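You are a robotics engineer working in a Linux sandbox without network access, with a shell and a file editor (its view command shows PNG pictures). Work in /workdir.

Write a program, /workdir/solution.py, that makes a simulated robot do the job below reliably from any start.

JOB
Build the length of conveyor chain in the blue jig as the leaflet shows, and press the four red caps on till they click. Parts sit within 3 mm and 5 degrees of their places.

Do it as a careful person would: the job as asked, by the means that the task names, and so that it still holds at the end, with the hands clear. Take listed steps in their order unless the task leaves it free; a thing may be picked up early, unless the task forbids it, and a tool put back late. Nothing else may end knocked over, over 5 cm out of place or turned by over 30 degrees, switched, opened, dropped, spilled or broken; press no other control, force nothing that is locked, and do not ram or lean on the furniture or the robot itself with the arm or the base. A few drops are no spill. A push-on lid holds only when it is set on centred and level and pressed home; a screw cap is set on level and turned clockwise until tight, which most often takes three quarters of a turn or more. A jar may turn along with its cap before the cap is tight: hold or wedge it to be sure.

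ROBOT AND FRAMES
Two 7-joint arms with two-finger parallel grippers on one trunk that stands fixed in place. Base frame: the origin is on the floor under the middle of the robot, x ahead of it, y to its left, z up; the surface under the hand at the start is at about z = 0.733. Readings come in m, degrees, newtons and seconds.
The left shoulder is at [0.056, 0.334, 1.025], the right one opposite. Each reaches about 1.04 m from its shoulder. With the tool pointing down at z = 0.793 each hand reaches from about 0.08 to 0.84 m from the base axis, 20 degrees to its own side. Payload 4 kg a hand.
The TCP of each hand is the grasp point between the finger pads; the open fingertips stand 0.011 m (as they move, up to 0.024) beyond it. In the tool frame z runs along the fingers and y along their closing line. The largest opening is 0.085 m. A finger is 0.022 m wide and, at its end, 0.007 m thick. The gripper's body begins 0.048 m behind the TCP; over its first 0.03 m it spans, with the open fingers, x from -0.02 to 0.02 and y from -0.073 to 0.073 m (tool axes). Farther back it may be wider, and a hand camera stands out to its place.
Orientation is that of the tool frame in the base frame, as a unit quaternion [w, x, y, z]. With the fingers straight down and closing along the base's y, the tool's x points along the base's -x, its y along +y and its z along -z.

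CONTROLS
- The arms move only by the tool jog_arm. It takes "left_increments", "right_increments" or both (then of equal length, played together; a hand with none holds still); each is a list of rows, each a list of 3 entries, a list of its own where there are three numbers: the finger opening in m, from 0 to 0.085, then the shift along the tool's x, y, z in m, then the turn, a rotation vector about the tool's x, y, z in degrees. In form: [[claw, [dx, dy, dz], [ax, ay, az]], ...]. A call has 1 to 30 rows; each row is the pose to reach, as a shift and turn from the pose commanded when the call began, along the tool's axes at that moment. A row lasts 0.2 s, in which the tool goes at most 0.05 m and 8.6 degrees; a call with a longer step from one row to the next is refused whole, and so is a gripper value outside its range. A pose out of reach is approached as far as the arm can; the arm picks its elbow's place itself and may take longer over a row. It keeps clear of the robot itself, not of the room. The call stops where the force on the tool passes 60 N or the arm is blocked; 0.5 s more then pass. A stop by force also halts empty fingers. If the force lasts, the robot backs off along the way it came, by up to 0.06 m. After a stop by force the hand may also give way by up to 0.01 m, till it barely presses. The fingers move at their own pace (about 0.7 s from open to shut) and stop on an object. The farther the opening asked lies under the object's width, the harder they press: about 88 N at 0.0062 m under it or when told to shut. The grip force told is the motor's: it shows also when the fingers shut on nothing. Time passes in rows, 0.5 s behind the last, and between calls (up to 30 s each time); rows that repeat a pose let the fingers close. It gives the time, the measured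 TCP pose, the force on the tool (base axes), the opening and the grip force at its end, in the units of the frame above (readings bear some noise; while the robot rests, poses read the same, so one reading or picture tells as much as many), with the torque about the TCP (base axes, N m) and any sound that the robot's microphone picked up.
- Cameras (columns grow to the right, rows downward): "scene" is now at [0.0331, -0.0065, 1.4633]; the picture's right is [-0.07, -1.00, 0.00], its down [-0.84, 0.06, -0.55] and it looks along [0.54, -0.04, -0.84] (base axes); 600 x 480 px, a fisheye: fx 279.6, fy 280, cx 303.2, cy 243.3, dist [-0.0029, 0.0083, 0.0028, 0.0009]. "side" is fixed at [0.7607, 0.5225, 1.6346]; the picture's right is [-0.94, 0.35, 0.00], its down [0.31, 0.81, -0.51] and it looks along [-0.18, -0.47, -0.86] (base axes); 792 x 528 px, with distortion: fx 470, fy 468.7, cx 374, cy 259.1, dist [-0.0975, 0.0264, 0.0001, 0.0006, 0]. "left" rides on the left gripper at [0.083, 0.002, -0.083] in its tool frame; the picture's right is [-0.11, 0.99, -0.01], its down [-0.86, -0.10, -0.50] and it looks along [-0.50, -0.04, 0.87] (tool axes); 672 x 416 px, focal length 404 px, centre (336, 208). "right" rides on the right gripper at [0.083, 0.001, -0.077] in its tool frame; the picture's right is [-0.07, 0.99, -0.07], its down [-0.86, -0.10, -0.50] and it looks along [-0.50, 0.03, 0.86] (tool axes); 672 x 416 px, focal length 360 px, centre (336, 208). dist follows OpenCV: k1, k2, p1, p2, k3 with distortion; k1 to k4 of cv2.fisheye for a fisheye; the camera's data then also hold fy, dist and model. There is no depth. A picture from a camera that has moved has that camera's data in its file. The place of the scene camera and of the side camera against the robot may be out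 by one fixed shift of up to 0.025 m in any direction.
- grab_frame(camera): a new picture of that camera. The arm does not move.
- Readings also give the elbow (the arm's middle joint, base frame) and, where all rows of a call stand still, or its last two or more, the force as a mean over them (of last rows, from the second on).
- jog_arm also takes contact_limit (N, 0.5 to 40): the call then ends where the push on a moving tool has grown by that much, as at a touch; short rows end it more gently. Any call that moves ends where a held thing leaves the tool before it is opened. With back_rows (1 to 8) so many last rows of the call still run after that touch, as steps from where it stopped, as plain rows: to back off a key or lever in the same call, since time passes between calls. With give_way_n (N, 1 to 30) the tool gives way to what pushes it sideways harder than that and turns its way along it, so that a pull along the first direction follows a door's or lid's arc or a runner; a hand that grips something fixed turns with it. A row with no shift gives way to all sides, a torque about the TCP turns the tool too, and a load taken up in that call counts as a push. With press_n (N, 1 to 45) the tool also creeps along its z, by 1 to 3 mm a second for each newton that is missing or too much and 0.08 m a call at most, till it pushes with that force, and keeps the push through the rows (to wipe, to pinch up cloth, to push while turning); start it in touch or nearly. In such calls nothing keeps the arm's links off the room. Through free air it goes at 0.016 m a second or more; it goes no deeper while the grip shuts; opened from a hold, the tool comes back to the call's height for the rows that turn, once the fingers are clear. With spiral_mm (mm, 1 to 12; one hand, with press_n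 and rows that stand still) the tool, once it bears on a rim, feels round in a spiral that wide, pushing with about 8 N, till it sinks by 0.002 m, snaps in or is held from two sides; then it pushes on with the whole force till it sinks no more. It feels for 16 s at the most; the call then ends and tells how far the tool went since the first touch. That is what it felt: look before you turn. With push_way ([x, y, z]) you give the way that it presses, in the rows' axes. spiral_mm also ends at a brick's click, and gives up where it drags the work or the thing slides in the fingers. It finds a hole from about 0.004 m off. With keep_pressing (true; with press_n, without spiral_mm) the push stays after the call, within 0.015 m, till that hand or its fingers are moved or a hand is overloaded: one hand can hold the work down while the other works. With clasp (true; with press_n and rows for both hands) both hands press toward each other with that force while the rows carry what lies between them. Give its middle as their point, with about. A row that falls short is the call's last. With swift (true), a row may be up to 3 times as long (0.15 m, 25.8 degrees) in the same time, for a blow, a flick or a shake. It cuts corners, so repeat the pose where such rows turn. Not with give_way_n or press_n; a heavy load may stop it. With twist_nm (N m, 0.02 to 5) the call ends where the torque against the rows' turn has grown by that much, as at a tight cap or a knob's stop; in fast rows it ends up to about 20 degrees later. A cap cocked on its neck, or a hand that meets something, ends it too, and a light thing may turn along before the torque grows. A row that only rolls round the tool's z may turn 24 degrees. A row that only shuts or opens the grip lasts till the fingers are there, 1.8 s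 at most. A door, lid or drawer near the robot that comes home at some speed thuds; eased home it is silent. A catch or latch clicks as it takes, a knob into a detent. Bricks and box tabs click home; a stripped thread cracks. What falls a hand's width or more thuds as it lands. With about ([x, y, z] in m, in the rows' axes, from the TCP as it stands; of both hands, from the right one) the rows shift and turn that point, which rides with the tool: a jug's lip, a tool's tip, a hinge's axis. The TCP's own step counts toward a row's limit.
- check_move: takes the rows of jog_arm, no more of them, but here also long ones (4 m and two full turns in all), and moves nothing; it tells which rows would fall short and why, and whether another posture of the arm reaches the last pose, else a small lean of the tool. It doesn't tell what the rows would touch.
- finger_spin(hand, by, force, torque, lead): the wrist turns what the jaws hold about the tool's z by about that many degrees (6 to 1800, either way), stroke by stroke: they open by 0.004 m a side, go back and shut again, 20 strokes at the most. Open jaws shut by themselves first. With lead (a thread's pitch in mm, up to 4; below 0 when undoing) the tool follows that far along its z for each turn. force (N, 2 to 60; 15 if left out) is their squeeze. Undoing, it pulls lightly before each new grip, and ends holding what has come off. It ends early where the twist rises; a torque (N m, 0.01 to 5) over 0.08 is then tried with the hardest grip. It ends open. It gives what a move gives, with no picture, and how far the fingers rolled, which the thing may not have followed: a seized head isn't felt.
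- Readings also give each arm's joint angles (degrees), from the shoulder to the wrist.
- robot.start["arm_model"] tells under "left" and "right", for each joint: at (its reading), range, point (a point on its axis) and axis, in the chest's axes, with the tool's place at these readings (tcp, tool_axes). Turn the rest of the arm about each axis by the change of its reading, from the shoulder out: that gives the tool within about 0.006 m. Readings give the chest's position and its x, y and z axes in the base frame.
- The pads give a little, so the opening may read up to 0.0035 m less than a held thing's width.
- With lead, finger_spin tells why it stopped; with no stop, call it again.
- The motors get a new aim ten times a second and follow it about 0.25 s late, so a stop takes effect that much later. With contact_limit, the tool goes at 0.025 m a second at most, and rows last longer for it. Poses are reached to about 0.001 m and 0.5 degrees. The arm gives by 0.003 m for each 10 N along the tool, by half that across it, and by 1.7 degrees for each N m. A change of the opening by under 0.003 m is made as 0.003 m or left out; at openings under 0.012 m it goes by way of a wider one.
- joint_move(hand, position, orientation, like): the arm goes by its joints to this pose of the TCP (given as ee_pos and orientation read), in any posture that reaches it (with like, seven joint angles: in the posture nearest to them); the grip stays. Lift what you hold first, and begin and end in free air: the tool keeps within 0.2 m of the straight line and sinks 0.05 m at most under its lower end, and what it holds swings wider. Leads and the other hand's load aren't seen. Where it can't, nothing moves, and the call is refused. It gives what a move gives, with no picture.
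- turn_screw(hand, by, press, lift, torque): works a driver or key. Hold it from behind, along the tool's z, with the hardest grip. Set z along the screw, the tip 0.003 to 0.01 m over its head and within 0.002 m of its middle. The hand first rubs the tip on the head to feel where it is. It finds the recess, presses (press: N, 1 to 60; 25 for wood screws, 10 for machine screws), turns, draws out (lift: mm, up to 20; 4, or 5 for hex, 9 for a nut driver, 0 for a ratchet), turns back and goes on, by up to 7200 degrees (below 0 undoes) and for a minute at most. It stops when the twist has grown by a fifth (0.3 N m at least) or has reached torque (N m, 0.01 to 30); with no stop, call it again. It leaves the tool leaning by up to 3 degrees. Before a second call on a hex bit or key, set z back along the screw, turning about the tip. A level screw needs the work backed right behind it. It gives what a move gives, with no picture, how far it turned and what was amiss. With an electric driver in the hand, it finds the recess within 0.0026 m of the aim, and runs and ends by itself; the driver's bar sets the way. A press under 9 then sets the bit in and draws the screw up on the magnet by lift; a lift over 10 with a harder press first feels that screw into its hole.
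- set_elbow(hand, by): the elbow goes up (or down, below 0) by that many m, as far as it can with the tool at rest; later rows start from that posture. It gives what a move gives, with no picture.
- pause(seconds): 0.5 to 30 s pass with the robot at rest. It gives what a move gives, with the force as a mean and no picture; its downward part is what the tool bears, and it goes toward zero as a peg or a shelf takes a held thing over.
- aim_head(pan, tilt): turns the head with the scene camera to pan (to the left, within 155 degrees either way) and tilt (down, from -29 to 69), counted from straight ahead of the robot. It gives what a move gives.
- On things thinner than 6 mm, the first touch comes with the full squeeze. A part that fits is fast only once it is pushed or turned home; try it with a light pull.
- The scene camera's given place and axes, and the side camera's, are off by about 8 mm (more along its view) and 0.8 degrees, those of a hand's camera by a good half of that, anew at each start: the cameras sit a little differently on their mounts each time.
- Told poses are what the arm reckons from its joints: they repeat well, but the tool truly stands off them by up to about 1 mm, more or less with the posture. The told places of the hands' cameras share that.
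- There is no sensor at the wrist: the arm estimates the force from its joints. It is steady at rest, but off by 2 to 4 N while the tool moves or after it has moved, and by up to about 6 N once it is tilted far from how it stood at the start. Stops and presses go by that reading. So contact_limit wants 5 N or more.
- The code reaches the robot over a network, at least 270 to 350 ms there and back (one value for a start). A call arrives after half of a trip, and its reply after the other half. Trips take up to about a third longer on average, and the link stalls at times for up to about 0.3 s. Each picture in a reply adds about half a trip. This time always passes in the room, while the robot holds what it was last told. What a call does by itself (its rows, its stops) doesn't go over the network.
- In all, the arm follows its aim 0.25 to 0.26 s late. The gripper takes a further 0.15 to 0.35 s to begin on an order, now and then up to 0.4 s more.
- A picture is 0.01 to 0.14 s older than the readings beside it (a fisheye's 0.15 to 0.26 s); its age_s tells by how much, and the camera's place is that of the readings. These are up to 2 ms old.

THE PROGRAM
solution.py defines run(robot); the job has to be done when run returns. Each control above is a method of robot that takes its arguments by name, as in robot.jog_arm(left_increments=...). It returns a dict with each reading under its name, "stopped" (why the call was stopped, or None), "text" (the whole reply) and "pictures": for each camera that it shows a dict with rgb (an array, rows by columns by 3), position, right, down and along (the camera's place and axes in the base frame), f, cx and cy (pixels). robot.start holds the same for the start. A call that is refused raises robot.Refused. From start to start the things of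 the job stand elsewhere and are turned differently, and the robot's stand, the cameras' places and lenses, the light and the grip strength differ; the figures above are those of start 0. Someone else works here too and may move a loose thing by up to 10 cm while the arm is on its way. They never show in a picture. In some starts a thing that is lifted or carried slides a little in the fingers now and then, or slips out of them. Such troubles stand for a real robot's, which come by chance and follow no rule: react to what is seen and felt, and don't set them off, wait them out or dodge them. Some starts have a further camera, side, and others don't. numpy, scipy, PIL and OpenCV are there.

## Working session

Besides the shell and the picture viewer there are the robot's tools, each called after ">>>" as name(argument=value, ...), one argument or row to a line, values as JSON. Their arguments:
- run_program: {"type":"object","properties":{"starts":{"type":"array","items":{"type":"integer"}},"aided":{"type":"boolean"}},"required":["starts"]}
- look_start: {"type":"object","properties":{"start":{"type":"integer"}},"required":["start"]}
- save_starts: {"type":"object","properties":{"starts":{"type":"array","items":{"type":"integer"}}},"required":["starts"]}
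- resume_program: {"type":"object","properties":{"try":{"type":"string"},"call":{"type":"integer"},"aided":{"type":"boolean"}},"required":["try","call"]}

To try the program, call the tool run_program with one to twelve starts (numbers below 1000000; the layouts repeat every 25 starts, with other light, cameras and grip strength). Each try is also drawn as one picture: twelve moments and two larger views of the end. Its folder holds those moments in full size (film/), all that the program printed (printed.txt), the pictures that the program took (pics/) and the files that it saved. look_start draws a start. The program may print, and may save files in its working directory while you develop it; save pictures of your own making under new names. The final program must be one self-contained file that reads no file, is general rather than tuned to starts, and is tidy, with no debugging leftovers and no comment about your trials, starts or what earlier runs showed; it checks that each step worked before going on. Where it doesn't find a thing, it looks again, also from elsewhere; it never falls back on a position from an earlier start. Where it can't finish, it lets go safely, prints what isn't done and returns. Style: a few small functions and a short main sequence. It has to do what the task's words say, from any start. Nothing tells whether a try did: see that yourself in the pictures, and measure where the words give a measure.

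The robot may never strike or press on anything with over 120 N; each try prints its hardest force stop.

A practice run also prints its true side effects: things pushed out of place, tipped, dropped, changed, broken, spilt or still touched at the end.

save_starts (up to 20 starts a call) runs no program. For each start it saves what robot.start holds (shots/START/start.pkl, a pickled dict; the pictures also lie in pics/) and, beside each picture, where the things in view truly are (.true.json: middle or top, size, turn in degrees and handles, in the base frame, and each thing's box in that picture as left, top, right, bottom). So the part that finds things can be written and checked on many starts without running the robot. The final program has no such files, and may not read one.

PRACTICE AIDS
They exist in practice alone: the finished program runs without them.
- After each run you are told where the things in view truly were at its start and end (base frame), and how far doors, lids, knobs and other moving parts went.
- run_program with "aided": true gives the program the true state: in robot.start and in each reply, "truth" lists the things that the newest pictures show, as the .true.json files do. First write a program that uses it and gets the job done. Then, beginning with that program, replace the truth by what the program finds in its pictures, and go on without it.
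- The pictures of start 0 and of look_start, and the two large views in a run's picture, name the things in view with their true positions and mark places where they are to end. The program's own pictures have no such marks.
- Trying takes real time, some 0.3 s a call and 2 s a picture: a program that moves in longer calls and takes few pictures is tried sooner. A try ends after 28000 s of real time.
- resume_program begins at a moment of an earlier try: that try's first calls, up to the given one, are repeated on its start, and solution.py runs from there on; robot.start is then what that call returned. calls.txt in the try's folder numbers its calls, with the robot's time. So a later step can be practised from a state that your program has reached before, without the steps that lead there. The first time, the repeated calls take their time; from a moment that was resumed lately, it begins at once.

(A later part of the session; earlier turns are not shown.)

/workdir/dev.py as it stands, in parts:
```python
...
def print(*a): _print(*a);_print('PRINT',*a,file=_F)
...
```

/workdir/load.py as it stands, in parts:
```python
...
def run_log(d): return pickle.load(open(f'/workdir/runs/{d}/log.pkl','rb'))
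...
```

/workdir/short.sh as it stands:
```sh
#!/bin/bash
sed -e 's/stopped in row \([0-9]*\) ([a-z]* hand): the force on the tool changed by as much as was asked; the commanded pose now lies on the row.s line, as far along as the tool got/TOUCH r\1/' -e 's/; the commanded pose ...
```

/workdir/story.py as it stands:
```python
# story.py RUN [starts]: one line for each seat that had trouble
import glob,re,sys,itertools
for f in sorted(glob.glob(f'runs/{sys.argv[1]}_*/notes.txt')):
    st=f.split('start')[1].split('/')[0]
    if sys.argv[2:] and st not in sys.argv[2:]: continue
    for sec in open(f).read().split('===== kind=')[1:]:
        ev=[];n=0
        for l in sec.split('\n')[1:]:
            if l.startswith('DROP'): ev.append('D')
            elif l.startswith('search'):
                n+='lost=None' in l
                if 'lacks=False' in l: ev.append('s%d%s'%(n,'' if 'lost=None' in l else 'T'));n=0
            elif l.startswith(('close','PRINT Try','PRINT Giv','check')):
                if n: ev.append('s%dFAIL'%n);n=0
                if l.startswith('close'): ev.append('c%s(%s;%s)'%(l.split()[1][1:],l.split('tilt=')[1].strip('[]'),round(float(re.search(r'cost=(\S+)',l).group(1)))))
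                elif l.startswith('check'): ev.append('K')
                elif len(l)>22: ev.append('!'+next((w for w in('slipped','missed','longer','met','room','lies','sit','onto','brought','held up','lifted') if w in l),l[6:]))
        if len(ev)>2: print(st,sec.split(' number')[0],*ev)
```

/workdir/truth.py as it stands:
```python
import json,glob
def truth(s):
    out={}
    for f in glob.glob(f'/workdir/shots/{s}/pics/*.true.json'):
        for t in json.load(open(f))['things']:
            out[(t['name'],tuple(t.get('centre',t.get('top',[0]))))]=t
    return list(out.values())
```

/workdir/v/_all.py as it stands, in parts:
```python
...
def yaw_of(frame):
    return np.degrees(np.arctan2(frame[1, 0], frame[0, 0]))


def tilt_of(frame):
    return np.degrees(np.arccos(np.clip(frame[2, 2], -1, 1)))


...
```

>>> run_program(
  starts=[25,28,29,33,35,39,40,41,42,45,47,48],
)

```text
start 25: the program ran to its end; ended at 1314 s after 402 calls; force stops 0; side effects: none; picture: runs/016_start25/film.png
truly, at the start (base frame, m): pin link middle [0.659, 0.066, 0.755], turned -178.0 degrees; pin link middle [0.484, 0.171, 0.755], turned -118.0 degrees; bush link middle [0.42, 0.002, 0.745], turned -77.0 degrees; bush link middle [0.621, 0.264, 0.745], turned 86.0 degrees; bush link middle [0.721, 0.412, 0.745], turned 120.0 degrees; chain roller middle [0.432, 0.317, 0.741], turned 61.0 degrees; chain roller middle [0.719, 0.012, 0.741], turned 110.0 degrees; chain roller middle [0.636, 0.012, 0.741], turned 17.0 degrees; chain roller middle [0.504, -0.108, 0.741], turned 62.0 degrees; chain roller middle [0.678, 0.158, 0.741], turned -160.0 degrees; chain roller middle [0.406, -0.152, 0.741], turned 20.0 degrees; inner plate middle [0.544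, -0.278, 0.752], turned -68.0 degrees; inner plate middle [0.599, -0.279, 0.752], turned 81.0 degrees; inner plate middle [0.714, -0.281, 0.752], turned 107.0 degrees; outer plate middle [0.649, -0.283, 0.752], turned -92.0 degrees; outer plate middle [0.765, -0.284, 0.752], turned -84.0 degrees
truly, at the end (base frame, m): pin link middle [0.58, -0.011, 0.77], turned 95.0 degrees; pin link middle [0.571, 0.086, 0.77], turned -85.0 degrees; bush link middle [0.566, 0.135, 0.766], turned -84.0 degrees; bush link middle [0.576, 0.038, 0.766], turned 95.0 degrees; bush link middle [0.584, -0.059, 0.766], turned 95.0 degrees; chain roller middle [0.578, 0.014, 0.766], turned 126.0 degrees; chain roller middle [0.564, 0.159, 0.766], turned 40.0 degrees; chain roller middle [0.636, 0.012, 0.741], turned 17.0 degrees; chain roller middle [0.574, 0.062, 0.766], turned -7.0 degrees; chain roller middle [0.569, 0.111, 0.766], turned -109.0 degrees; chain roller middle [0.582, -0.035, 0.766], turned -35.0 degrees; inner plate middle [0.544, -0.278, 0.752], turned -68.0 degrees; inner plate middle [0.599, -0.279, 0.752], turned 81.0 degrees; inner plate middle [0.714, -0.281, 0.752], turned 107.0 degrees; outer plate middle [0.649, -0.283, 0.752], turned -92.0 degrees; outer plate middle [0.765, -0.284, 0.752], turned -84.0 degrees
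Trying again: the pin link is no longer where it was.
Trying again: the pin link is no longer where it was.
Trying again: the pin link is no longer where it was.
Trying again: the pin link is no longer where it was.
Trying again: the pin link is no longer where it was.
Trying again: the pin link is no longer where it was.
Trying again: the pin link is no longer where it was.
Trying again: the pin link is no longer where it was.
Trying again: the pin link is no longer where it was.
Trying again: the roller is no longer where it was.
Trying again: the fingers missed the roller.
Trying again: the fingers missed the roller.
Trying again: the roller is no longer where it was.
Trying again: the roller is no longer where it was.
Trying again: the roller is no longer where it was.
Trying again: the roller is no longer where it was.
Trying again: the roller is no longer where it was.
Trying again: the roller is no longer where it was.
Trying again: there is no room to grip the roller.
Giving up: the roller could not be built in.
Not fitted: roller, inner plate, inner plate, inner plate, outer plate, outer plate, cap, cap, cap, cap
real 1876 cpu 973

start 28: the program ran to its end; ended at 300 s after 88 calls; force stops 0; side effects: none; picture: runs/016_start28/film.png
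truly, at the start (base frame, m): pin link middle [0.619, 0.203, 0.752], turned 66.0 degrees; pin link middle [0.521, 0.241, 0.752], turned 23.0 degrees; bush link middle [0.343, 0.133, 0.743], turned -1.0 degrees; bush link middle [0.682, 0.344, 0.743], turned 18.0 degrees; bush link middle [0.739, 0.265, 0.743], turned 118.0 degrees; chain roller middle [0.784, 0.009, 0.739], turned 104.0 degrees; chain roller middle [0.478, -0.177, 0.739], turned 44.0 degrees; chain roller middle [0.504, 0.045, 0.739], turned -125.0 degrees; chain roller middle [0.484, 0.001, 0.739], turned 62.0 degrees; chain roller middle [0.399, -0.032, 0.739], turned 71.0 degrees; chain roller middle [0.816, -0.2, 0.739], turned -152.0 degrees; inner plate middle [0.801, -0.306, 0.747], turned 104.0 degrees; inner plate middle [0.632, -0.35, 0.747], turned 100.0 degrees; inner plate middle [0.685, -0.333, 0.747], turned 138.0 degrees; outer plate middle [0.749, -0.324, 0.747], turned 132.0 degrees; outer plate middle [0.577, -0.361, 0.747], turned 98.0 degrees
truly, at the end (base frame, m): pin link middle [0.621, 0.036, 0.752], turned -108.0 degrees; pin link middle [0.579, 0.006, 0.767], turned -84.0 degrees; bush link middle [0.343, 0.133, 0.743], turned -1.0 degrees; bush link middle [0.682, 0.344, 0.743], turned 18.0 degrees; bush link middle [0.739, 0.265, 0.743], turned 118.0 degrees; chain roller middle [0.784, 0.009, 0.739], turned 104.0 degrees; chain roller middle [0.478, -0.177, 0.739], turned 44.0 degrees; chain roller middle [0.504, 0.045, 0.739], turned -125.0 degrees; chain roller middle [0.484, 0.001, 0.739], turned 62.0 degrees; chain roller middle [0.399, -0.032, 0.739], turned 71.0 degrees; chain roller middle [0.816, -0.2, 0.739], turned -152.0 degrees; inner plate middle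 [0.801, -0.306, 0.747], turned 104.0 degrees; inner plate middle [0.632, -0.35, 0.747], turned 100.0 degrees; inner plate middle [0.685, -0.333, 0.747], turned 138.0 degrees; outer plate middle [0.749, -0.324, 0.747], turned 132.0 degrees; outer plate middle [0.577, -0.361, 0.747], turned 98.0 degrees
Trying again: the pin link slipped out of the fingers.
Trying again: no pin link lies where it can be gripped.
Trying again: no pin link lies where it can be gripped.
Trying again: no pin link lies where it can be gripped.
Trying again: no pin link lies where it can be gripped.
Trying again: no pin link lies where it can be gripped.
Trying again: no pin link lies where it can be gripped.
Trying again: no pin link lies where it can be gripped.
Trying again: no pin link lies where it can be gripped.
Trying again: no pin link lies where it can be gripped.
Trying again: no pin link lies where it can be gripped.
Giving up: the pin link could not be built in.
Not fitted: pin link, bush link, bush link, bush link, roller, roller, roller, roller, roller, roller, inner plate, inner plate, inner plate, outer plate, outer plate, cap, cap, cap, cap
real 842 cpu 483

start 29: the program ran to its end; ended at 1109 s after 446 calls; force stops 0; side effects: none; picture: runs/016_start29/film.png
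truly, at the start (base frame, m): pin link middle [0.387, 0.204, 0.744], turned -102.0 degrees; pin link middle [0.542, 0.207, 0.744], turned -141.0 degrees; bush link middle [0.81, 0.374, 0.734], turned -157.0 degrees; bush link middle [0.543, 0.295, 0.734], turned -100.0 degrees; bush link middle [0.721, 0.345, 0.734], turned 102.0 degrees; chain roller middle [0.632, 0.166, 0.729], turned 166.0 degrees; chain roller middle [0.781, 0.269, 0.729], turned -126.0 degrees; chain roller middle [0.739, -0.084, 0.729], turned 78.0 degrees; chain roller middle [0.536, -0.182, 0.729], turned 12.0 degrees; chain roller middle [0.652, -0.086, 0.729], turned -96.0 degrees; chain roller middle [0.525, 0.028, 0.729], turned -145.0 degrees; inner plate middle [0.59, -0.321, 0.74], turned -75.0 degrees; inner plate middle [0.649, -0.307, 0.74], turned 101.0 degrees; inner plate middle [0.768, -0.278, 0.74], turned -75.0 degrees; outer plate middle [0.709, -0.292, 0.74], turned -79.0 degrees; outer plate middle [0.826, -0.259, 0.74], turned 107.0 degrees
truly, at the end (base frame, m): pin link middle [0.582, -0.038, 0.759], turned -87.0 degrees; pin link middle [0.577, 0.061, 0.759], turned -87.0 degrees; bush link middle [0.584, -0.087, 0.755], turned 92.0 degrees; bush link middle [0.574, 0.11, 0.755], turned -86.0 degrees; bush link middle [0.579, 0.012, 0.755], turned 93.0 degrees; chain roller middle [0.58, -0.013, 0.755], turned -131.0 degrees; chain roller middle [0.578, 0.036, 0.755], turned 161.0 degrees; chain roller middle [0.583, -0.063, 0.755], turned 5.0 degrees; chain roller middle [0.585, -0.111, 0.755], turned 74.0 degrees; chain roller middle [0.575, 0.085, 0.755], turned -33.0 degrees; chain roller middle [0.573, 0.135, 0.755], turned -141.0 degrees; inner plate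 middle [0.579, 0.012, 0.765], turned -87.0 degrees; inner plate middle [0.574, 0.11, 0.765], turned -87.0 degrees; inner plate middle [0.584, -0.087, 0.765], turned -88.0 degrees; outer plate middle [0.577, 0.061, 0.77], turned 93.0 degrees; outer plate middle [0.581, -0.037, 0.77], turned 93.0 degrees
The chain is built and its caps clicked.
real 1102 cpu 69

start 33: the program ran to its end; ended at 1176 s after 467 calls; force stops 0; side effects: none; picture: runs/016_start33/film.png
truly, at the start (base frame, m): pin link middle [0.421, 0.008, 0.752], turned 66.0 degrees; pin link middle [0.419, 0.148, 0.752], turned 177.0 degrees; bush link middle [0.747, 0.108, 0.743], turned 117.0 degrees; bush link middle [0.775, 0.018, 0.743], turned 142.0 degrees; bush link middle [0.913, 0.101, 0.743], turned 132.0 degrees; chain roller middle [0.772, -0.113, 0.738], turned -48.0 degrees; chain roller middle [0.768, -0.242, 0.738], turned -1.0 degrees; chain roller middle [0.465, -0.04, 0.738], turned -138.0 degrees; chain roller middle [0.404, -0.188, 0.738], turned 76.0 degrees; chain roller middle [0.702, -0.059, 0.738], turned -2.0 degrees; chain roller middle [0.487, -0.223, 0.738], turned -180.0 degrees; inner plate middle [0.513, -0.436, 0.749], turned 65.0 degrees; inner plate middle [0.565, -0.452, 0.749], turned -114.0 degrees; inner plate middle [0.729, -0.496, 0.749], turned 60.0 degrees; outer plate middle [0.667, -0.48, 0.749], turned -106.0 degrees; outer plate middle [0.62, -0.463, 0.749], turned 71.0 degrees
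truly, at the end (base frame, m): pin link middle [0.625, -0.103, 0.767], turned 86.0 degrees; pin link middle [0.618, -0.197, 0.767], turned 85.0 degrees; bush link middle [0.622, -0.15, 0.762], turned 85.0 degrees; bush link middle [0.629, -0.056, 0.762], turned 85.0 degrees; bush link middle [0.614, -0.244, 0.762], turned 84.0 degrees; chain roller middle [0.624, -0.126, 0.762], turned -113.0 degrees; chain roller middle [0.62, -0.174, 0.762], turned 69.0 degrees; chain roller middle [0.627, -0.08, 0.762], turned 128.0 degrees; chain roller middle [0.612, -0.268, 0.762], turned 146.0 degrees; chain roller middle [0.632, -0.032, 0.762], turned -36.0 degrees; chain roller middle [0.616, -0.221, 0.762], turned 116.0 degrees; inner plate middle [0.622, -0.15, 0.772], turned 85.0 degrees; inner plate middle [0.629, -0.056, 0.772], turned -95.0 degrees; inner plate middle [0.614, -0.244, 0.772], turned 85.0 degrees; outer plate middle [0.625, -0.103, 0.777], turned -94.0 degrees; outer plate middle [0.618, -0.197, 0.777], turned 85.0 degrees
Trying again: the fingers missed the roller.
The chain is built and its caps clicked.
real 1190 cpu 61

start 35: the program ran to its end; ended at 1225 s after 476 calls; force stops 0; side effects: none; picture: runs/016_start35/film.png
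truly, at the start (base frame, m): pin link middle [0.669, 0.016, 0.752], turned -22.0 degrees; pin link middle [0.44, -0.152, 0.752], turned 48.0 degrees; bush link middle [0.449, 0.03, 0.742], turned -134.0 degrees; bush link middle [0.771, 0.241, 0.742], turned 79.0 degrees; bush link middle [0.663, -0.078, 0.742], turned -149.0 degrees; chain roller middle [0.526, 0.169, 0.737], turned -66.0 degrees; chain roller middle [0.698, -0.267, 0.737], turned -16.0 degrees; chain roller middle [0.797, 0.0, 0.737], turned 135.0 degrees; chain roller middle [0.467, -0.256, 0.737], turned -68.0 degrees; chain roller middle [0.336, -0.351, 0.737], turned 104.0 degrees; chain roller middle [0.815, -0.399, 0.737], turned -39.0 degrees; inner plate middle [0.69, -0.408, 0.747], turned 81.0 degrees; inner plate middle [0.739, -0.433, 0.747], turned -126.0 degrees; inner plate middle [0.634, -0.391, 0.747], turned 70.0 degrees; outer plate middle [0.524, -0.349, 0.747], turned 75.0 degrees; outer plate middle [0.577, -0.367, 0.747], turned -110.0 degrees
truly, at the end (base frame, m): pin link middle [0.579, -0.044, 0.768], turned 84.0 degrees; pin link middle [0.567, -0.147, 0.768], turned 84.0 degrees; bush link middle [0.573, -0.095, 0.763], turned -96.0 degrees; bush link middle [0.561, -0.199, 0.763], turned 83.0 degrees; bush link middle [0.584, 0.008, 0.763], turned -96.0 degrees; chain roller middle [0.582, -0.018, 0.764], turned -16.0 degrees; chain roller middle [0.57, -0.121, 0.764], turned 38.0 degrees; chain roller middle [0.587, 0.033, 0.764], turned 144.0 degrees; chain roller middle [0.565, -0.173, 0.764], turned -135.0 degrees; chain roller middle [0.559, -0.225, 0.764], turned 128.0 degrees; inner plate middle [0.573, -0.095, 0.774], turned 84.0 degrees; inner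 plate middle [0.561, -0.198, 0.774], turned -96.0 degrees; inner plate middle [0.583, 0.008, 0.774], turned 84.0 degrees; outer plate middle [0.567, -0.147, 0.779], turned 83.0 degrees; outer plate middle [0.578, -0.044, 0.779], turned -96.0 degrees; retaining cap middle [0.565, -0.173, 0.79], turned -109.0 degrees
Trying again: the bush link slipped out of the fingers.
Trying again: the fingers missed the roller.
The chain is built and its caps clicked.
real 1277 cpu 74

start 39: the program ran to its end; ended at 1142 s after 448 calls; force stops 0; side effects: none; picture: runs/016_start39/film.png
truly, at the start (base frame, m): pin link middle [0.652, 0.26, 0.749], turned -111.0 degrees; pin link middle [0.387, 0.079, 0.749], turned -165.0 degrees; bush link middle [0.451, 0.217, 0.739], turned -151.0 degrees; bush link middle [0.469, 0.345, 0.739], turned -72.0 degrees; bush link middle [0.666, 0.382, 0.739], turned -74.0 degrees; chain roller middle [0.49, -0.085, 0.735], turned 153.0 degrees; chain roller middle [0.666, 0.104, 0.735], turned 166.0 degrees; chain roller middle [0.397, -0.121, 0.735], turned 64.0 degrees; chain roller middle [0.381, -0.047, 0.735], turned 119.0 degrees; chain roller middle [0.753, 0.099, 0.735], turned -148.0 degrees; chain roller middle [0.644, 0.16, 0.735], turned 162.0 degrees; inner plate middle [0.457, -0.268, 0.745], turned 114.0 degrees; inner plate middle [0.523, -0.265, 0.745], turned -95.0 degrees; inner plate middle [0.71, -0.266, 0.745], turned -109.0 degrees; outer plate middle [0.586, -0.269, 0.745], turned 83.0 degrees; outer plate middle [0.645, -0.262, 0.745], turned 89.0 degrees
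truly, at the end (base frame, m): pin link middle [0.562, 0.101, 0.764], turned -86.0 degrees; pin link middle [0.568, 0.003, 0.764], turned -86.0 degrees; bush link middle [0.571, -0.045, 0.759], turned -87.0 degrees; bush link middle [0.558, 0.149, 0.759], turned -86.0 degrees; bush link middle [0.564, 0.052, 0.759], turned -86.0 degrees; chain roller middle [0.563, 0.076, 0.76], turned 82.0 degrees; chain roller middle [0.557, 0.173, 0.76], turned 170.0 degrees; chain roller middle [0.572, -0.07, 0.76], turned 113.0 degrees; chain roller middle [0.57, -0.021, 0.76], turned 47.0 degrees; chain roller middle [0.56, 0.125, 0.76], turned -98.0 degrees; chain roller middle [0.567, 0.028, 0.76], turned -134.0 degrees; inner plate middle [0.571, -0.045, 0.77], turned 93.0 degrees; inner plate middle [0.558, 0.15, 0.77], turned 94.0 degrees; inner plate middle [0.565, 0.052, 0.77], turned -87.0 degrees; outer plate middle [0.568, 0.003, 0.774], turned 93.0 degrees; outer plate middle [0.562, 0.1, 0.774], turned -87.0 degrees
The chain is built and its caps clicked.
real 1084 cpu 76

start 40: the program ran to its end; ended at 1148 s after 460 calls; force stops 0; side effects: none; picture: runs/016_start40/film.png
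truly, at the start (base frame, m): pin link middle [0.722, 0.204, 0.759], turned 68.0 degrees; pin link middle [0.524, 0.226, 0.759], turned -55.0 degrees; bush link middle [0.863, 0.214, 0.748], turned 78.0 degrees; bush link middle [0.737, 0.021, 0.748], turned 141.0 degrees; bush link middle [0.368, 0.036, 0.748], turned 29.0 degrees; chain roller middle [0.421, -0.194, 0.743], turned 86.0 degrees; chain roller middle [0.652, -0.085, 0.743], turned -70.0 degrees; chain roller middle [0.472, 0.163, 0.743], turned -121.0 degrees; chain roller middle [0.465, -0.133, 0.743], turned -175.0 degrees; chain roller middle [0.713, -0.164, 0.743], turned 65.0 degrees; chain roller middle [0.468, 0.056, 0.743], turned -155.0 degrees; inner plate middle [0.489, -0.329, 0.752], turned 79.0 degrees; inner plate middle [0.549, -0.337, 0.752], turned 86.0 degrees; inner plate middle [0.661, -0.35, 0.752], turned 76.0 degrees; outer plate middle [0.606, -0.346, 0.752], turned -107.0 degrees; outer plate middle [0.718, -0.356, 0.752], turned 72.0 degrees
truly, at the end (base frame, m): pin link middle [0.553, -0.002, 0.775], turned 88.0 degrees; pin link middle [0.549, -0.107, 0.775], turned -92.0 degrees; bush link middle [0.551, -0.055, 0.77], turned 88.0 degrees; bush link middle [0.547, -0.16, 0.77], turned 88.0 degrees; bush link middle [0.555, 0.051, 0.77], turned 88.0 degrees; chain roller middle [0.546, -0.187, 0.77], turned 158.0 degrees; chain roller middle [0.552, -0.029, 0.77], turned -132.0 degrees; chain roller middle [0.554, 0.025, 0.77], turned -153.0 degrees; chain roller middle [0.548, -0.134, 0.77], turned 122.0 degrees; chain roller middle [0.555, 0.078, 0.77], turned 63.0 degrees; chain roller middle [0.55, -0.081, 0.77], turned 173.0 degrees; inner plate middle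 [0.551, -0.055, 0.781], turned 88.0 degrees; inner plate middle [0.555, 0.051, 0.781], turned 88.0 degrees; inner plate middle [0.547, -0.16, 0.781], turned 88.0 degrees; outer plate middle [0.553, -0.002, 0.786], turned -92.0 degrees; outer plate middle [0.549, -0.108, 0.786], turned 88.0 degrees
Trying again: the fingers missed the pin link.
The chain is built and its caps clicked.
real 1162 cpu 75

start 41: the program ran to its end; ended at 1186 s after 470 calls; force stops 0; side effects: none; picture: runs/016_start41/film.png
truly, at the start (base frame, m): pin link middle [0.552, 0.196, 0.759], turned 87.0 degrees; pin link middle [0.731, -0.082, 0.759], turned -112.0 degrees; bush link middle [0.786, 0.124, 0.749], turned -178.0 degrees; bush link middle [0.532, -0.002, 0.749], turned 141.0 degrees; bush link middle [0.887, 0.2, 0.749], turned 133.0 degrees; chain roller middle [0.707, 0.16, 0.744], turned 55.0 degrees; chain roller middle [0.622, 0.229, 0.744], turned -111.0 degrees; chain roller middle [0.528, -0.123, 0.744], turned -48.0 degrees; chain roller middle [0.622, 0.093, 0.744], turned 166.0 degrees; chain roller middle [0.483, -0.48, 0.744], turned -149.0 degrees; chain roller middle [0.506, -0.263, 0.744], turned 34.0 degrees; inner plate middle [0.698, -0.385, 0.755], turned -72.0 degrees; inner plate middle [0.591, -0.38, 0.755], turned -86.0 degrees; inner plate middle [0.645, -0.376, 0.755], turned 83.0 degrees; outer plate middle [0.529, -0.377, 0.755], turned -105.0 degrees; outer plate middle [0.755, -0.387, 0.755], turned -102.0 degrees
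truly, at the end (base frame, m): pin link middle [0.619, -0.164, 0.775], turned 80.0 degrees; pin link middle [0.637, -0.065, 0.775], turned -100.0 degrees; bush link middle [0.61, -0.213, 0.77], turned 80.0 degrees; bush link middle [0.628, -0.115, 0.77], turned 80.0 degrees; bush link middle [0.645, -0.016, 0.77], turned 81.0 degrees; chain roller middle [0.641, -0.041, 0.77], turned 60.0 degrees; chain roller middle [0.65, 0.009, 0.77], turned -105.0 degrees; chain roller middle [0.623, -0.14, 0.77], turned -74.0 degrees; chain roller middle [0.632, -0.09, 0.77], turned 50.0 degrees; chain roller middle [0.606, -0.238, 0.77], turned -85.0 degrees; chain roller middle [0.615, -0.188, 0.77], turned -22.0 degrees; inner plate middle [0.645, -0.016, 0.78], turned 80.0 degrees; inner plate middle [0.61, -0.213, 0.78], turned -100.0 degrees; inner plate middle [0.628, -0.114, 0.78], turned 80.0 degrees; outer plate middle [0.637, -0.065, 0.785], turned -100.0 degrees; outer plate middle [0.619, -0.164, 0.785], turned -100.0 degrees
Trying again: the pin link slipped out of the fingers.
Trying again: the fingers missed the roller.
The chain is built and its caps clicked.
real 1206 cpu 77

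start 42: the program ran to its end; ended at 1196 s after 466 calls; force stops 0; side effects: none; picture: runs/016_start42/film.png
truly, at the start (base frame, m): pin link middle [0.834, 0.223, 0.757], turned 39.0 degrees; pin link middle [0.705, 0.311, 0.757], turned -145.0 degrees; bush link middle [0.516, 0.234, 0.748], turned -31.0 degrees; bush link middle [0.704, -0.116, 0.748], turned 92.0 degrees; bush link middle [0.679, 0.045, 0.748], turned 88.0 degrees; chain roller middle [0.421, 0.019, 0.743], turned -86.0 degrees; chain roller middle [0.42, -0.147, 0.743], turned -14.0 degrees; chain roller middle [0.314, -0.082, 0.743], turned 177.0 degrees; chain roller middle [0.626, -0.05, 0.743], turned -170.0 degrees; chain roller middle [0.646, -0.239, 0.743], turned 62.0 degrees; chain roller middle [0.402, -0.027, 0.743], turned 62.0 degrees; inner plate middle [0.576, -0.36, 0.753], turned 130.0 degrees; inner plate middle [0.63, -0.325, 0.753], turned 125.0 degrees; inner plate middle [0.524, -0.394, 0.753], turned 120.0 degrees; outer plate middle [0.414, -0.467, 0.753], turned -62.0 degrees; outer plate middle [0.469, -0.43, 0.753], turned -53.0 degrees
truly, at the end (base frame, m): pin link middle [0.537, -0.117, 0.773], turned 90.0 degrees; pin link middle [0.537, -0.019, 0.773], turned -90.0 degrees; bush link middle [0.537, -0.165, 0.768], turned -91.0 degrees; bush link middle [0.537, 0.029, 0.768], turned 91.0 degrees; bush link middle [0.537, -0.068, 0.768], turned 90.0 degrees; chain roller middle [0.537, 0.005, 0.768], turned -131.0 degrees; chain roller middle [0.538, -0.092, 0.768], turned 60.0 degrees; chain roller middle [0.537, -0.189, 0.768], turned -108.0 degrees; chain roller middle [0.537, 0.053, 0.768], turned -170.0 degrees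; chain roller middle [0.538, -0.14, 0.768], turned 123.0 degrees; chain roller middle [0.537, -0.044, 0.768], turned 2.0 degrees; inner plate middle [0.538, -0.068, 0.778], turned 90.0 degrees; inner plate middle [0.537, 0.029, 0.778], turned 91.0 degrees; inner plate middle [0.537, -0.165, 0.778], turned 90.0 degrees; outer plate middle [0.537, -0.116, 0.783], turned -90.0 degrees; outer plate middle [0.537, -0.019, 0.783], turned -90.0 degrees
Trying again: the cap slipped out of the fingers.
The chain is built and its caps clicked.
real 1336 cpu 76

start 45: the program ran to its end; ended at 1134 s after 452 calls; force stops 0; side effects: none; picture: runs/016_start45/film.png
truly, at the start (base frame, m): pin link middle [0.519, 0.004, 0.758], turned 51.0 degrees; pin link middle [0.591, 0.281, 0.758], turned -29.0 degrees; bush link middle [0.49, 0.146, 0.748], turned -9.0 degrees; bush link middle [0.952, 0.311, 0.748], turned 64.0 degrees; bush link middle [0.762, 0.097, 0.748], turned -104.0 degrees; chain roller middle [0.698, 0.01, 0.744], turned 112.0 degrees; chain roller middle [0.697, -0.117, 0.744], turned -53.0 degrees; chain roller middle [0.632, 0.352, 0.744], turned -2.0 degrees; chain roller middle [0.548, -0.127, 0.744], turned -139.0 degrees; chain roller middle [0.749, -0.112, 0.744], turned 70.0 degrees; chain roller middle [0.773, 0.227, 0.744], turned -177.0 degrees; inner plate middle [0.572, -0.219, 0.753], turned -126.0 degrees; inner plate middle [0.617, -0.255, 0.753], turned -131.0 degrees; inner plate middle [0.662, -0.291, 0.753], turned 52.0 degrees; outer plate middle [0.703, -0.325, 0.753], turned -118.0 degrees; outer plate middle [0.753, -0.364, 0.753], turned 56.0 degrees
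truly, at the end (base frame, m): pin link middle [0.644, -0.046, 0.774], turned 89.0 degrees; pin link middle [0.646, 0.055, 0.774], turned -91.0 degrees; bush link middle [0.646, 0.105, 0.769], turned -90.0 degrees; bush link middle [0.643, -0.096, 0.769], turned 89.0 degrees; bush link middle [0.645, 0.004, 0.769], turned -91.0 degrees; chain roller middle [0.647, 0.13, 0.769], turned 112.0 degrees; chain roller middle [0.643, -0.121, 0.769], turned -84.0 degrees; chain roller middle [0.645, 0.029, 0.769], turned -63.0 degrees; chain roller middle [0.644, -0.021, 0.769], turned -170.0 degrees; chain roller middle [0.644, -0.071, 0.769], turned 8.0 degrees; chain roller middle [0.647, 0.081, 0.769], turned -117.0 degrees; inner plate middle [0.645, 0.005, 0.78], turned -91.0 degrees; inner plate middle [0.646, 0.105, 0.78], turned -91.0 degrees; inner plate middle [0.643, -0.096, 0.78], turned 88.0 degrees; outer plate middle [0.646, 0.055, 0.785], turned -91.0 degrees; outer plate middle [0.644, -0.046, 0.785], turned 89.0 degrees
The chain is built and its caps clicked.
real 1120 cpu 61

start 47: the program ran to its end; ended at 1159 s after 459 calls; force stops 0; side effects: none; picture: runs/016_start47/film.png
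truly, at the start (base frame, m): pin link middle [0.448, 0.055, 0.755], turned 105.0 degrees; pin link middle [0.888, 0.136, 0.755], turned 67.0 degrees; bush link middle [0.732, 0.134, 0.744], turned 80.0 degrees; bush link middle [0.628, 0.225, 0.744], turned -30.0 degrees; bush link middle [0.585, 0.033, 0.744], turned 94.0 degrees; chain roller middle [0.716, -0.198, 0.739], turned -30.0 degrees; chain roller middle [0.492, 0.144, 0.739], turned 154.0 degrees; chain roller middle [0.494, -0.286, 0.739], turned 39.0 degrees; chain roller middle [0.499, -0.152, 0.739], turned 94.0 degrees; chain roller middle [0.746, -0.144, 0.739], turned 6.0 degrees; chain roller middle [0.768, -0.406, 0.739], turned 24.0 degrees; inner plate middle [0.439, -0.381, 0.749], turned -108.0 degrees; inner plate middle [0.547, -0.42, 0.749], turned -109.0 degrees; inner plate middle [0.654, -0.461, 0.749], turned -127.0 degrees; outer plate middle [0.6, -0.442, 0.749], turned 67.0 degrees; outer plate middle [0.49, -0.405, 0.749], turned 73.0 degrees
truly, at the end (base frame, m): pin link middle [0.631, -0.048, 0.771], turned 80.0 degrees; pin link middle [0.613, -0.152, 0.771], turned 80.0 degrees; bush link middle [0.641, 0.003, 0.766], turned 80.0 degrees; bush link middle [0.603, -0.204, 0.766], turned -101.0 degrees; bush link middle [0.622, -0.1, 0.766], turned 79.0 degrees; chain roller middle [0.618, -0.126, 0.766], turned 14.0 degrees; chain roller middle [0.637, -0.023, 0.766], turned -156.0 degrees; chain roller middle [0.598, -0.229, 0.766], turned 89.0 degrees; chain roller middle [0.608, -0.178, 0.766], turned 24.0 degrees; chain roller middle [0.627, -0.074, 0.766], turned -65.0 degrees; chain roller middle [0.646, 0.029, 0.766], turned 28.0 degrees; inner plate middle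 [0.603, -0.204, 0.777], turned -101.0 degrees; inner plate middle [0.623, -0.1, 0.777], turned -101.0 degrees; inner plate middle [0.642, 0.004, 0.777], turned -100.0 degrees; outer plate middle [0.632, -0.048, 0.782], turned 79.0 degrees; outer plate middle [0.613, -0.152, 0.782], turned 80.0 degrees
Trying again: the fingers missed the roller.
The chain is built and its caps clicked.
real 1217 cpu 68

start 48: the program ran to its end; ended at 751 s after 256 calls; force stops 0; side effects: none; picture: runs/016_start48/film.png
truly, at the start (base frame, m): pin link middle [0.416, -0.02, 0.751], turned 101.0 degrees; pin link middle [0.708, 0.122, 0.751], turned -140.0 degrees; bush link middle [0.901, 0.183, 0.742], turned -54.0 degrees; bush link middle [0.5, 0.056, 0.742], turned 85.0 degrees; bush link middle [0.548, 0.213, 0.742], turned 117.0 degrees; chain roller middle [0.706, 0.008, 0.738], turned 138.0 degrees; chain roller middle [0.786, 0.167, 0.738], turned -93.0 degrees; chain roller middle [0.509, -0.038, 0.738], turned 69.0 degrees; chain roller middle [0.404, -0.174, 0.738], turned 18.0 degrees; chain roller middle [0.774, -0.056, 0.738], turned 89.0 degrees; chain roller middle [0.682, -0.186, 0.738], turned -120.0 degrees; inner plate middle [0.486, -0.32, 0.749], turned 88.0 degrees; inner plate middle [0.735, -0.373, 0.749], turned 84.0 degrees; inner plate middle [0.676, -0.363, 0.749], turned 85.0 degrees; outer plate middle [0.613, -0.348, 0.749], turned 83.0 degrees; outer plate middle [0.546, -0.334, 0.749], turned 81.0 degrees
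truly, at the end (base frame, m): pin link middle [0.606, -0.027, 0.766], turned 81.0 degrees; pin link middle [0.59, -0.12, 0.766], turned -99.0 degrees; bush link middle [0.582, -0.166, 0.761], turned -100.0 degrees; bush link middle [0.598, -0.074, 0.761], turned 80.0 degrees; bush link middle [0.613, 0.019, 0.761], turned 82.0 degrees; chain roller middle [0.594, -0.097, 0.762], turned 8.0 degrees; chain roller middle [0.617, 0.042, 0.762], turned -160.0 degrees; chain roller middle [0.61, -0.004, 0.762], turned 120.0 degrees; chain roller middle [0.587, -0.143, 0.762], turned -53.0 degrees; chain roller middle [0.602, -0.051, 0.762], turned 4.0 degrees; chain roller middle [0.682, -0.186, 0.738], turned -120.0 degrees; inner plate middle [0.486, -0.32, 0.749], turned 88.0 degrees; inner plate middle [0.735, -0.373, 0.749], turned 84.0 degrees; inner plate middle [0.676, -0.363, 0.749], turned 85.0 degrees; outer plate middle [0.613, -0.348, 0.749], turned 83.0 degrees; outer plate middle [0.546, -0.334, 0.749], turned 81.0 degrees
Trying again: the roller is no longer where it was.
Trying again: no roller lies where it can be gripped.
Trying again: no roller lies where it can be gripped.
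Trying again: no roller lies where it can be gripped.
Trying again: no roller lies where it can be gripped.
Trying again: no roller lies where it can be gripped.
Trying again: no roller lies where it can be gripped.
Trying again: no roller lies where it can be gripped.
Trying again: no roller lies where it can be gripped.
Trying again: no roller lies where it can be gripped.
Giving up: the roller could not be built in.
Not fitted: roller, inner plate, inner plate, inner plate, outer plate, outer plate, cap, cap, cap, cap
real 1862 cpu 1181
```

```bash
cd /workdir && python3 story.py 016; python3 stats.py 016 | cut -c1-200; grep -h ^survey runs/016_*/notes.txt; grep -c "heard.*snap" runs/016_*/notes.txt | tr '\n' ' ' | sed 's/runs.016_start//g;s/.notes.txt//g'; cat show.py
```

```text
25 pin link c17(;1) !longer s1T c19(;2) !longer s1T c21(;2) !longer s1T c23(;2) !longer s1T c25(;2) !longer s1T c27(;3) !longer s1T c29(;3) !longer s1T c31(;3) !longer s1T c33(;4) !longer s1T c35(0;4) K
25 roller c62(;8) !longer s4T c67(79;8) !missed s1T c69(93;7) !missed s1T c71(;2) !longer c72(;3) !longer s1T c74(;4) !longer s1T c76(;7) !longer c77(91;9) c78(;6) !longer s2T c81(;8) !longer c82(91;10) !room !Giving up: the roller could not be built in.
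28 pin link c14(0;1) !slipped s2T c17(0;1) K
28 pin link !lies !lies !lies !lies !lies !lies !lies !lies !lies !lies !Giving up: the pin link could not be built in.
33 roller c38(0;1) !missed s1 c40(0;1) K
35 bush link c20(0;0) !slipped s1 c22(0;0) K
35 roller c31(0;1) !missed s1 c33(0;1) K
40 pin link c17(0;0) !missed s1 c19(0;0) K
41 pin link c17(0;1) !slipped s1 c19(0;1) K
41 roller c31(0;0) !missed s1 c33(0;1) K
42 cap c62(0;1) !slipped s1 c64(0;1) K
47 roller c35(0;1) !missed s1 c37(0;1) K
48 roller c44(;8) !longer s2T !lies !lies !lies !lies !lies !lies !lies !lies !lies !Giving up: the roller could not be built in.
pin link 23 gap [-48.9   0.1   0.4] held [0.66 0.78] check [0.75 0.84] z [0. 0.] again 0
bush link 33 gap [-52.    0.1   0.5] held [0.59 0.68] check [0.59 0.68] z [0. 0.] again 0
roller 64 gap [-0.9  0.   0.4] held [0.6  0.75] check [0.74 0.81] z [0. 0.] again 0
inner plate 27 gap [0.  0.2 0.6] held [0.71 0.83] check [0.51 0.66] z [0. 0.] again 0
outer plate 18 gap [0.  0.3 2.3] held [0.72 0.83] check [0.77 0.8 ] z [0. 0.] again 0
cap 36 gap [-0.6 -0.2  0.3] held [0.59 0.67] check [0.65 0.83] z [0. 0.] again 0
held 3
spiral 3
slip 4
survey counts=[2, 3, 6, 3, 2, 4] scale=0.96
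survey counts=[2, 3, 6, 3, 2, 4] scale=0.93
survey counts=[2, 3, 6, 3, 2, 4] scale=0.97
survey counts=[2, 3, 6, 3, 2, 4] scale=0.93
survey counts=[2, 3, 6, 3, 2, 4] scale=1.03
survey counts=[2, 3, 6, 3, 2, 4] scale=0.96
survey counts=[2, 3, 6, 3, 2, 4] scale=1.04
survey counts=[2, 3, 6, 3, 2, 4] scale=0.99
survey counts=[2, 3, 6, 3, 2, 4] scale=0.95
survey counts=[2, 3, 6, 3, 2, 4] scale=0.99
survey counts=[2, 3, 6, 3, 2, 4] scale=1.04
survey counts=[2, 3, 6, 3, 2, 4] scale=0.93
25:0 28:0 29:4 33:4 35:4 39:4 40:4 41:4 42:4 45:4 47:4 48:0 # show.py run:n1,n2 run:n3 ... [plain] [z=2] [box=u,v,r] [cols=2]: views with the noted bodies
from load import *
opt=dict(a.split('=') for a in sys.argv[1:] if '=' in a);plain='plain' in sys.argv;ims=[]
for a in [a for a in sys.argv[1:] if ':' in a]:
    d,which=a.split(':');d=d.replace('_','_start') if 'start' not in d else d
    L=run_log(d);n=sum(e['t']=='view' for e in L);which=[int(w)%n for w in which.split(',')]
    V,cal=run_views(d,which);sh=kit_shapes(cal['scale']) if cal else None
    for v in V:
        B=[];tag=''
        for e in L:
            if e['t']=='note' and e['no']==v.no:
                v.tool=e['tool'];B=[Body(k,sh[k],f) for k,f in e['bodies'] if k in sh];tag=e['tag']
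        ims.append(dbg.overlay(S,v,[] if plain else B,z=float(opt.get('z',1)),box=eval(opt['box']) if 'box' in opt else None,text=f'{d[9:]}:{v.no} {v.side} {tag}'))
dbg.sheet(ims,int(opt.get('cols',2)),'v/show.png')
```

```bash
cd /workdir && python3 show.py 016_25:17,18,19,20,33,34 cols=3 z=0.9; grep -n "^close\|^search" runs/016_start25/notes.txt | sed -n 2,8p
```

```text
49:close v17 cost=0.73 tilt=[]
52:search v18 lost=None lacks=True
53:search v18 sup 0.79 381 lost=pin link lacks=False
55:close v19 cost=1.82 tilt=[]
58:search v20 lost=None lacks=True
59:search v20 sup 0.89 390 lost=pin link lacks=False
61:close v21 cost=1.88 tilt=[]
```

View /workdir/v/show.png

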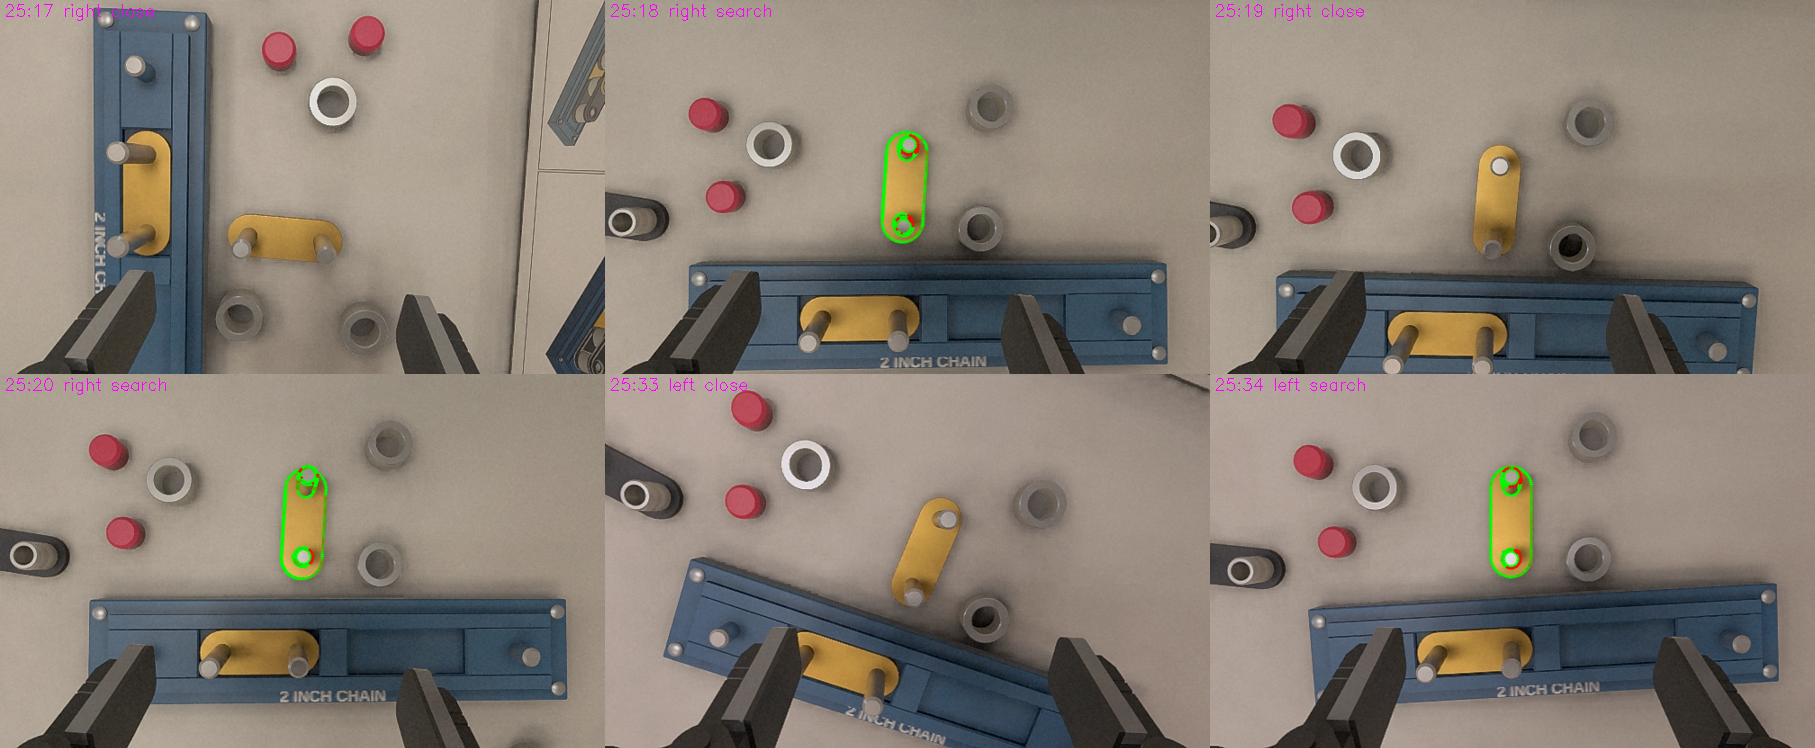

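```bash
cd /workdir && cat t15.py; for s in 25 28 48; do grep -h "^leaflet" runs/016_start$s/notes.txt | tr '\n' ' '; echo; done; python3 - <<'E'
from load import *
for st in (25,28,48,29):
    s=[e for e in run_log(f'016_start{st}') if e['t']=='state']
    print(st,[(k,f[:3,3].round(3).tolist(),round(yaw_of(f)),h.round(3).tolist()) for k,f,h in s[0]['fixed'] if k!='bounds'])
    print('  ',[(k[:5],f[:3,3].round(3).tolist()) for k,f in s[0]['loose'] if 'plate' in k])
E
```

```text
# t15.py run:view:state ... : view with the loose list of that state
from load import *
ims=[]
for a in sys.argv[1:]:
    d,n,k,*box=a.split(':');d=d.replace('_','_start');(v,),c=run_views(d,[int(n)]);sh=kit_shapes(c['scale']);s=[e for e in run_log(d) if e['t']=='state'][int(k)]
    ims.append(dbg.overlay(S,v,[Body(k,sh[k],f) for k,f in s['loose']],z=1,text=a))
dbg.sheet(ims,2,'v/show.png')
leaflet score=0.87 
leaflet score=0.85 
leaflet score=0.88 
25 [('jig', [0.575, 0.038, 0.733], 95, [0.161, 0.034, 0.037]), ('leaflet', [0.825, 0.06, 0.733], -84, [0.22, 0.33, 0.0]), ('rack', [0.653, -0.203, 0.733], 92, [0.276, 0.05, 0.014])]
   [('outer', [0.65, -0.283, 0.748]), ('outer', [0.766, -0.285, 0.748]), ('inner', [0.714, -0.281, 0.748]), ('inner', [0.6, -0.279, 0.748]), ('inner', [0.545, -0.278, 0.748])]
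28 [('jig', [0.584, -0.041, 0.731], 97, [0.156, 0.033, 0.036]), ('leaflet', [0.841, -0.029, 0.731], -84, [0.211, 0.317, 0.0]), ('rack', [0.689, -0.334, 0.731], -166, [0.153, 0.05, 0.014])]
   [('outer', [0.75, -0.324, 0.746]), ('outer', [0.577, -0.361, 0.746]), ('inner', [0.632, -0.349, 0.746]), ('inner', [0.801, -0.305, 0.746]), ('inner', [0.685, -0.332, 0.746])]
48 [('jig', [0.597, -0.073, 0.73], 80, [0.155, 0.033, 0.036]), ('leaflet', [0.852, -0.129, 0.73], -98, [0.207, 0.31, 0.0]), ('rack', [0.629, -0.283, 0.73], 72, [0.248, 0.05, 0.014])]
   [('inner', [0.485, -0.321, 0.745]), ('outer', [0.544, -0.335, 0.745]), ('outer', [0.612, -0.35, 0.745]), ('inner', [0.735, -0.372, 0.745]), ('inner', [0.676, -0.365, 0.745])]
29 [('jig', [0.578, 0.012, 0.722], 93, [0.162, 0.035, 0.038]), ('leaflet', [0.82, 0.031, 0.722], -86, [0.194, 0.29, 0.0]), ('rack', [0.709, -0.291, 0.722], -165, [0.16, 0.05, 0.014])]
   [('outer', [0.709, -0.292, 0.737]), ('outer', [0.827, -0.259, 0.737]), ('inner', [0.65, -0.306, 0.737]), ('inner', [0.768, -0.277, 0.737]), ('inner', [0.59, -0.321, 0.737])]
```

```bash
cd /workdir && python3 show.py 016_28:15,16,18,19 cols=2 z=1.2; sed -n '/^close v14/,/^close v17/p' runs/016_start28/notes.txt | ./short.sh 200; python3 - <<'E'
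from load import *
s=[e for e in run_log(f'016_start28') if e['t']=='state'][-1]
J=s['fixed'][0][1]
for k,f in s['loose']:
    if k=='pin link': print((inv(J)@f).round(3),tilt_of(f))
E
```

```text
close v14 sup 0.78 402 cost=0.59 tilt=[0]
  54 jog l 154.8 [.6171,.204,.8638] H-25 L30 R-0 g67.2 F [.7,.3,-.5]
  55 jog l 158.9 [.6167,.2036,.7837] H-25 L30 R-0 g67.2 F [-1.5,-.1,-1.6] cl=10
  56 jog l 162.4 [.6173,.2036,.7693] H-25 L30 R-0 g67.2 F [.3,2.2,-1.0] cl=6
  57 jog l 164.1 [.6172,.2036,.7695] H-25 L30 R-0 g58.4 F [.3,2.1,-.9]
  58 jog l 166.6 [.6163,.2034,.8645] H-25 L30 R-0 g58.4 F [-.5,-.2,-2.1]
  59 joi l 169.3 [.5909,.0958,.8746] H-10 L23 R-2 g58.4 F [-.5,.7,-1.8]
  60 joi l 171.4 [.5707,.0282,.8622] H-1 L26 R-2 g51.6 F [-2.6,-3.4,-.7] stopped (left hand): the held thing left the tool
PRINT Trying again: the pin link slipped out of the fingers.
  61 jog l 172.9 [.5728,.0327,.8617] H-0 L26 R-2 g85.2 F [.6,-.5,-1.3]
  62 joi l 174.3 [.5419,.0147,.8931] H0 L25 R-0 g85.2 F [-.2,-.4,-.2]
search v15 sup 0.95 342 lost=None lacks=True
search v15 sup 0.95 342 lost=pin link lacks=True
  65 joi l 187.8 [.5874,.0383,.8949] H75 L10 R-0 g85.2 F [-1.0,.5,-.3]
search v16 sup None 0 lost=None lacks=True
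search v16 sup None 0 lost=pin link lacks=False
  68 joi l 221.6 [.5206,.2401,.863] H113 L10 R-0 g85.2 F [.9,-.8,.2]
close v17 sup 0.81 395 cost=0.66 tilt=[0]
[[-0.915  0.028  0.402  0.06 ]
 [ 0.394  0.275  0.877 -0.068]
 [-0.086  0.961 -0.263  0.023]
 [ 0.     0.     0.     1.   ]] 105.22607760691312
```

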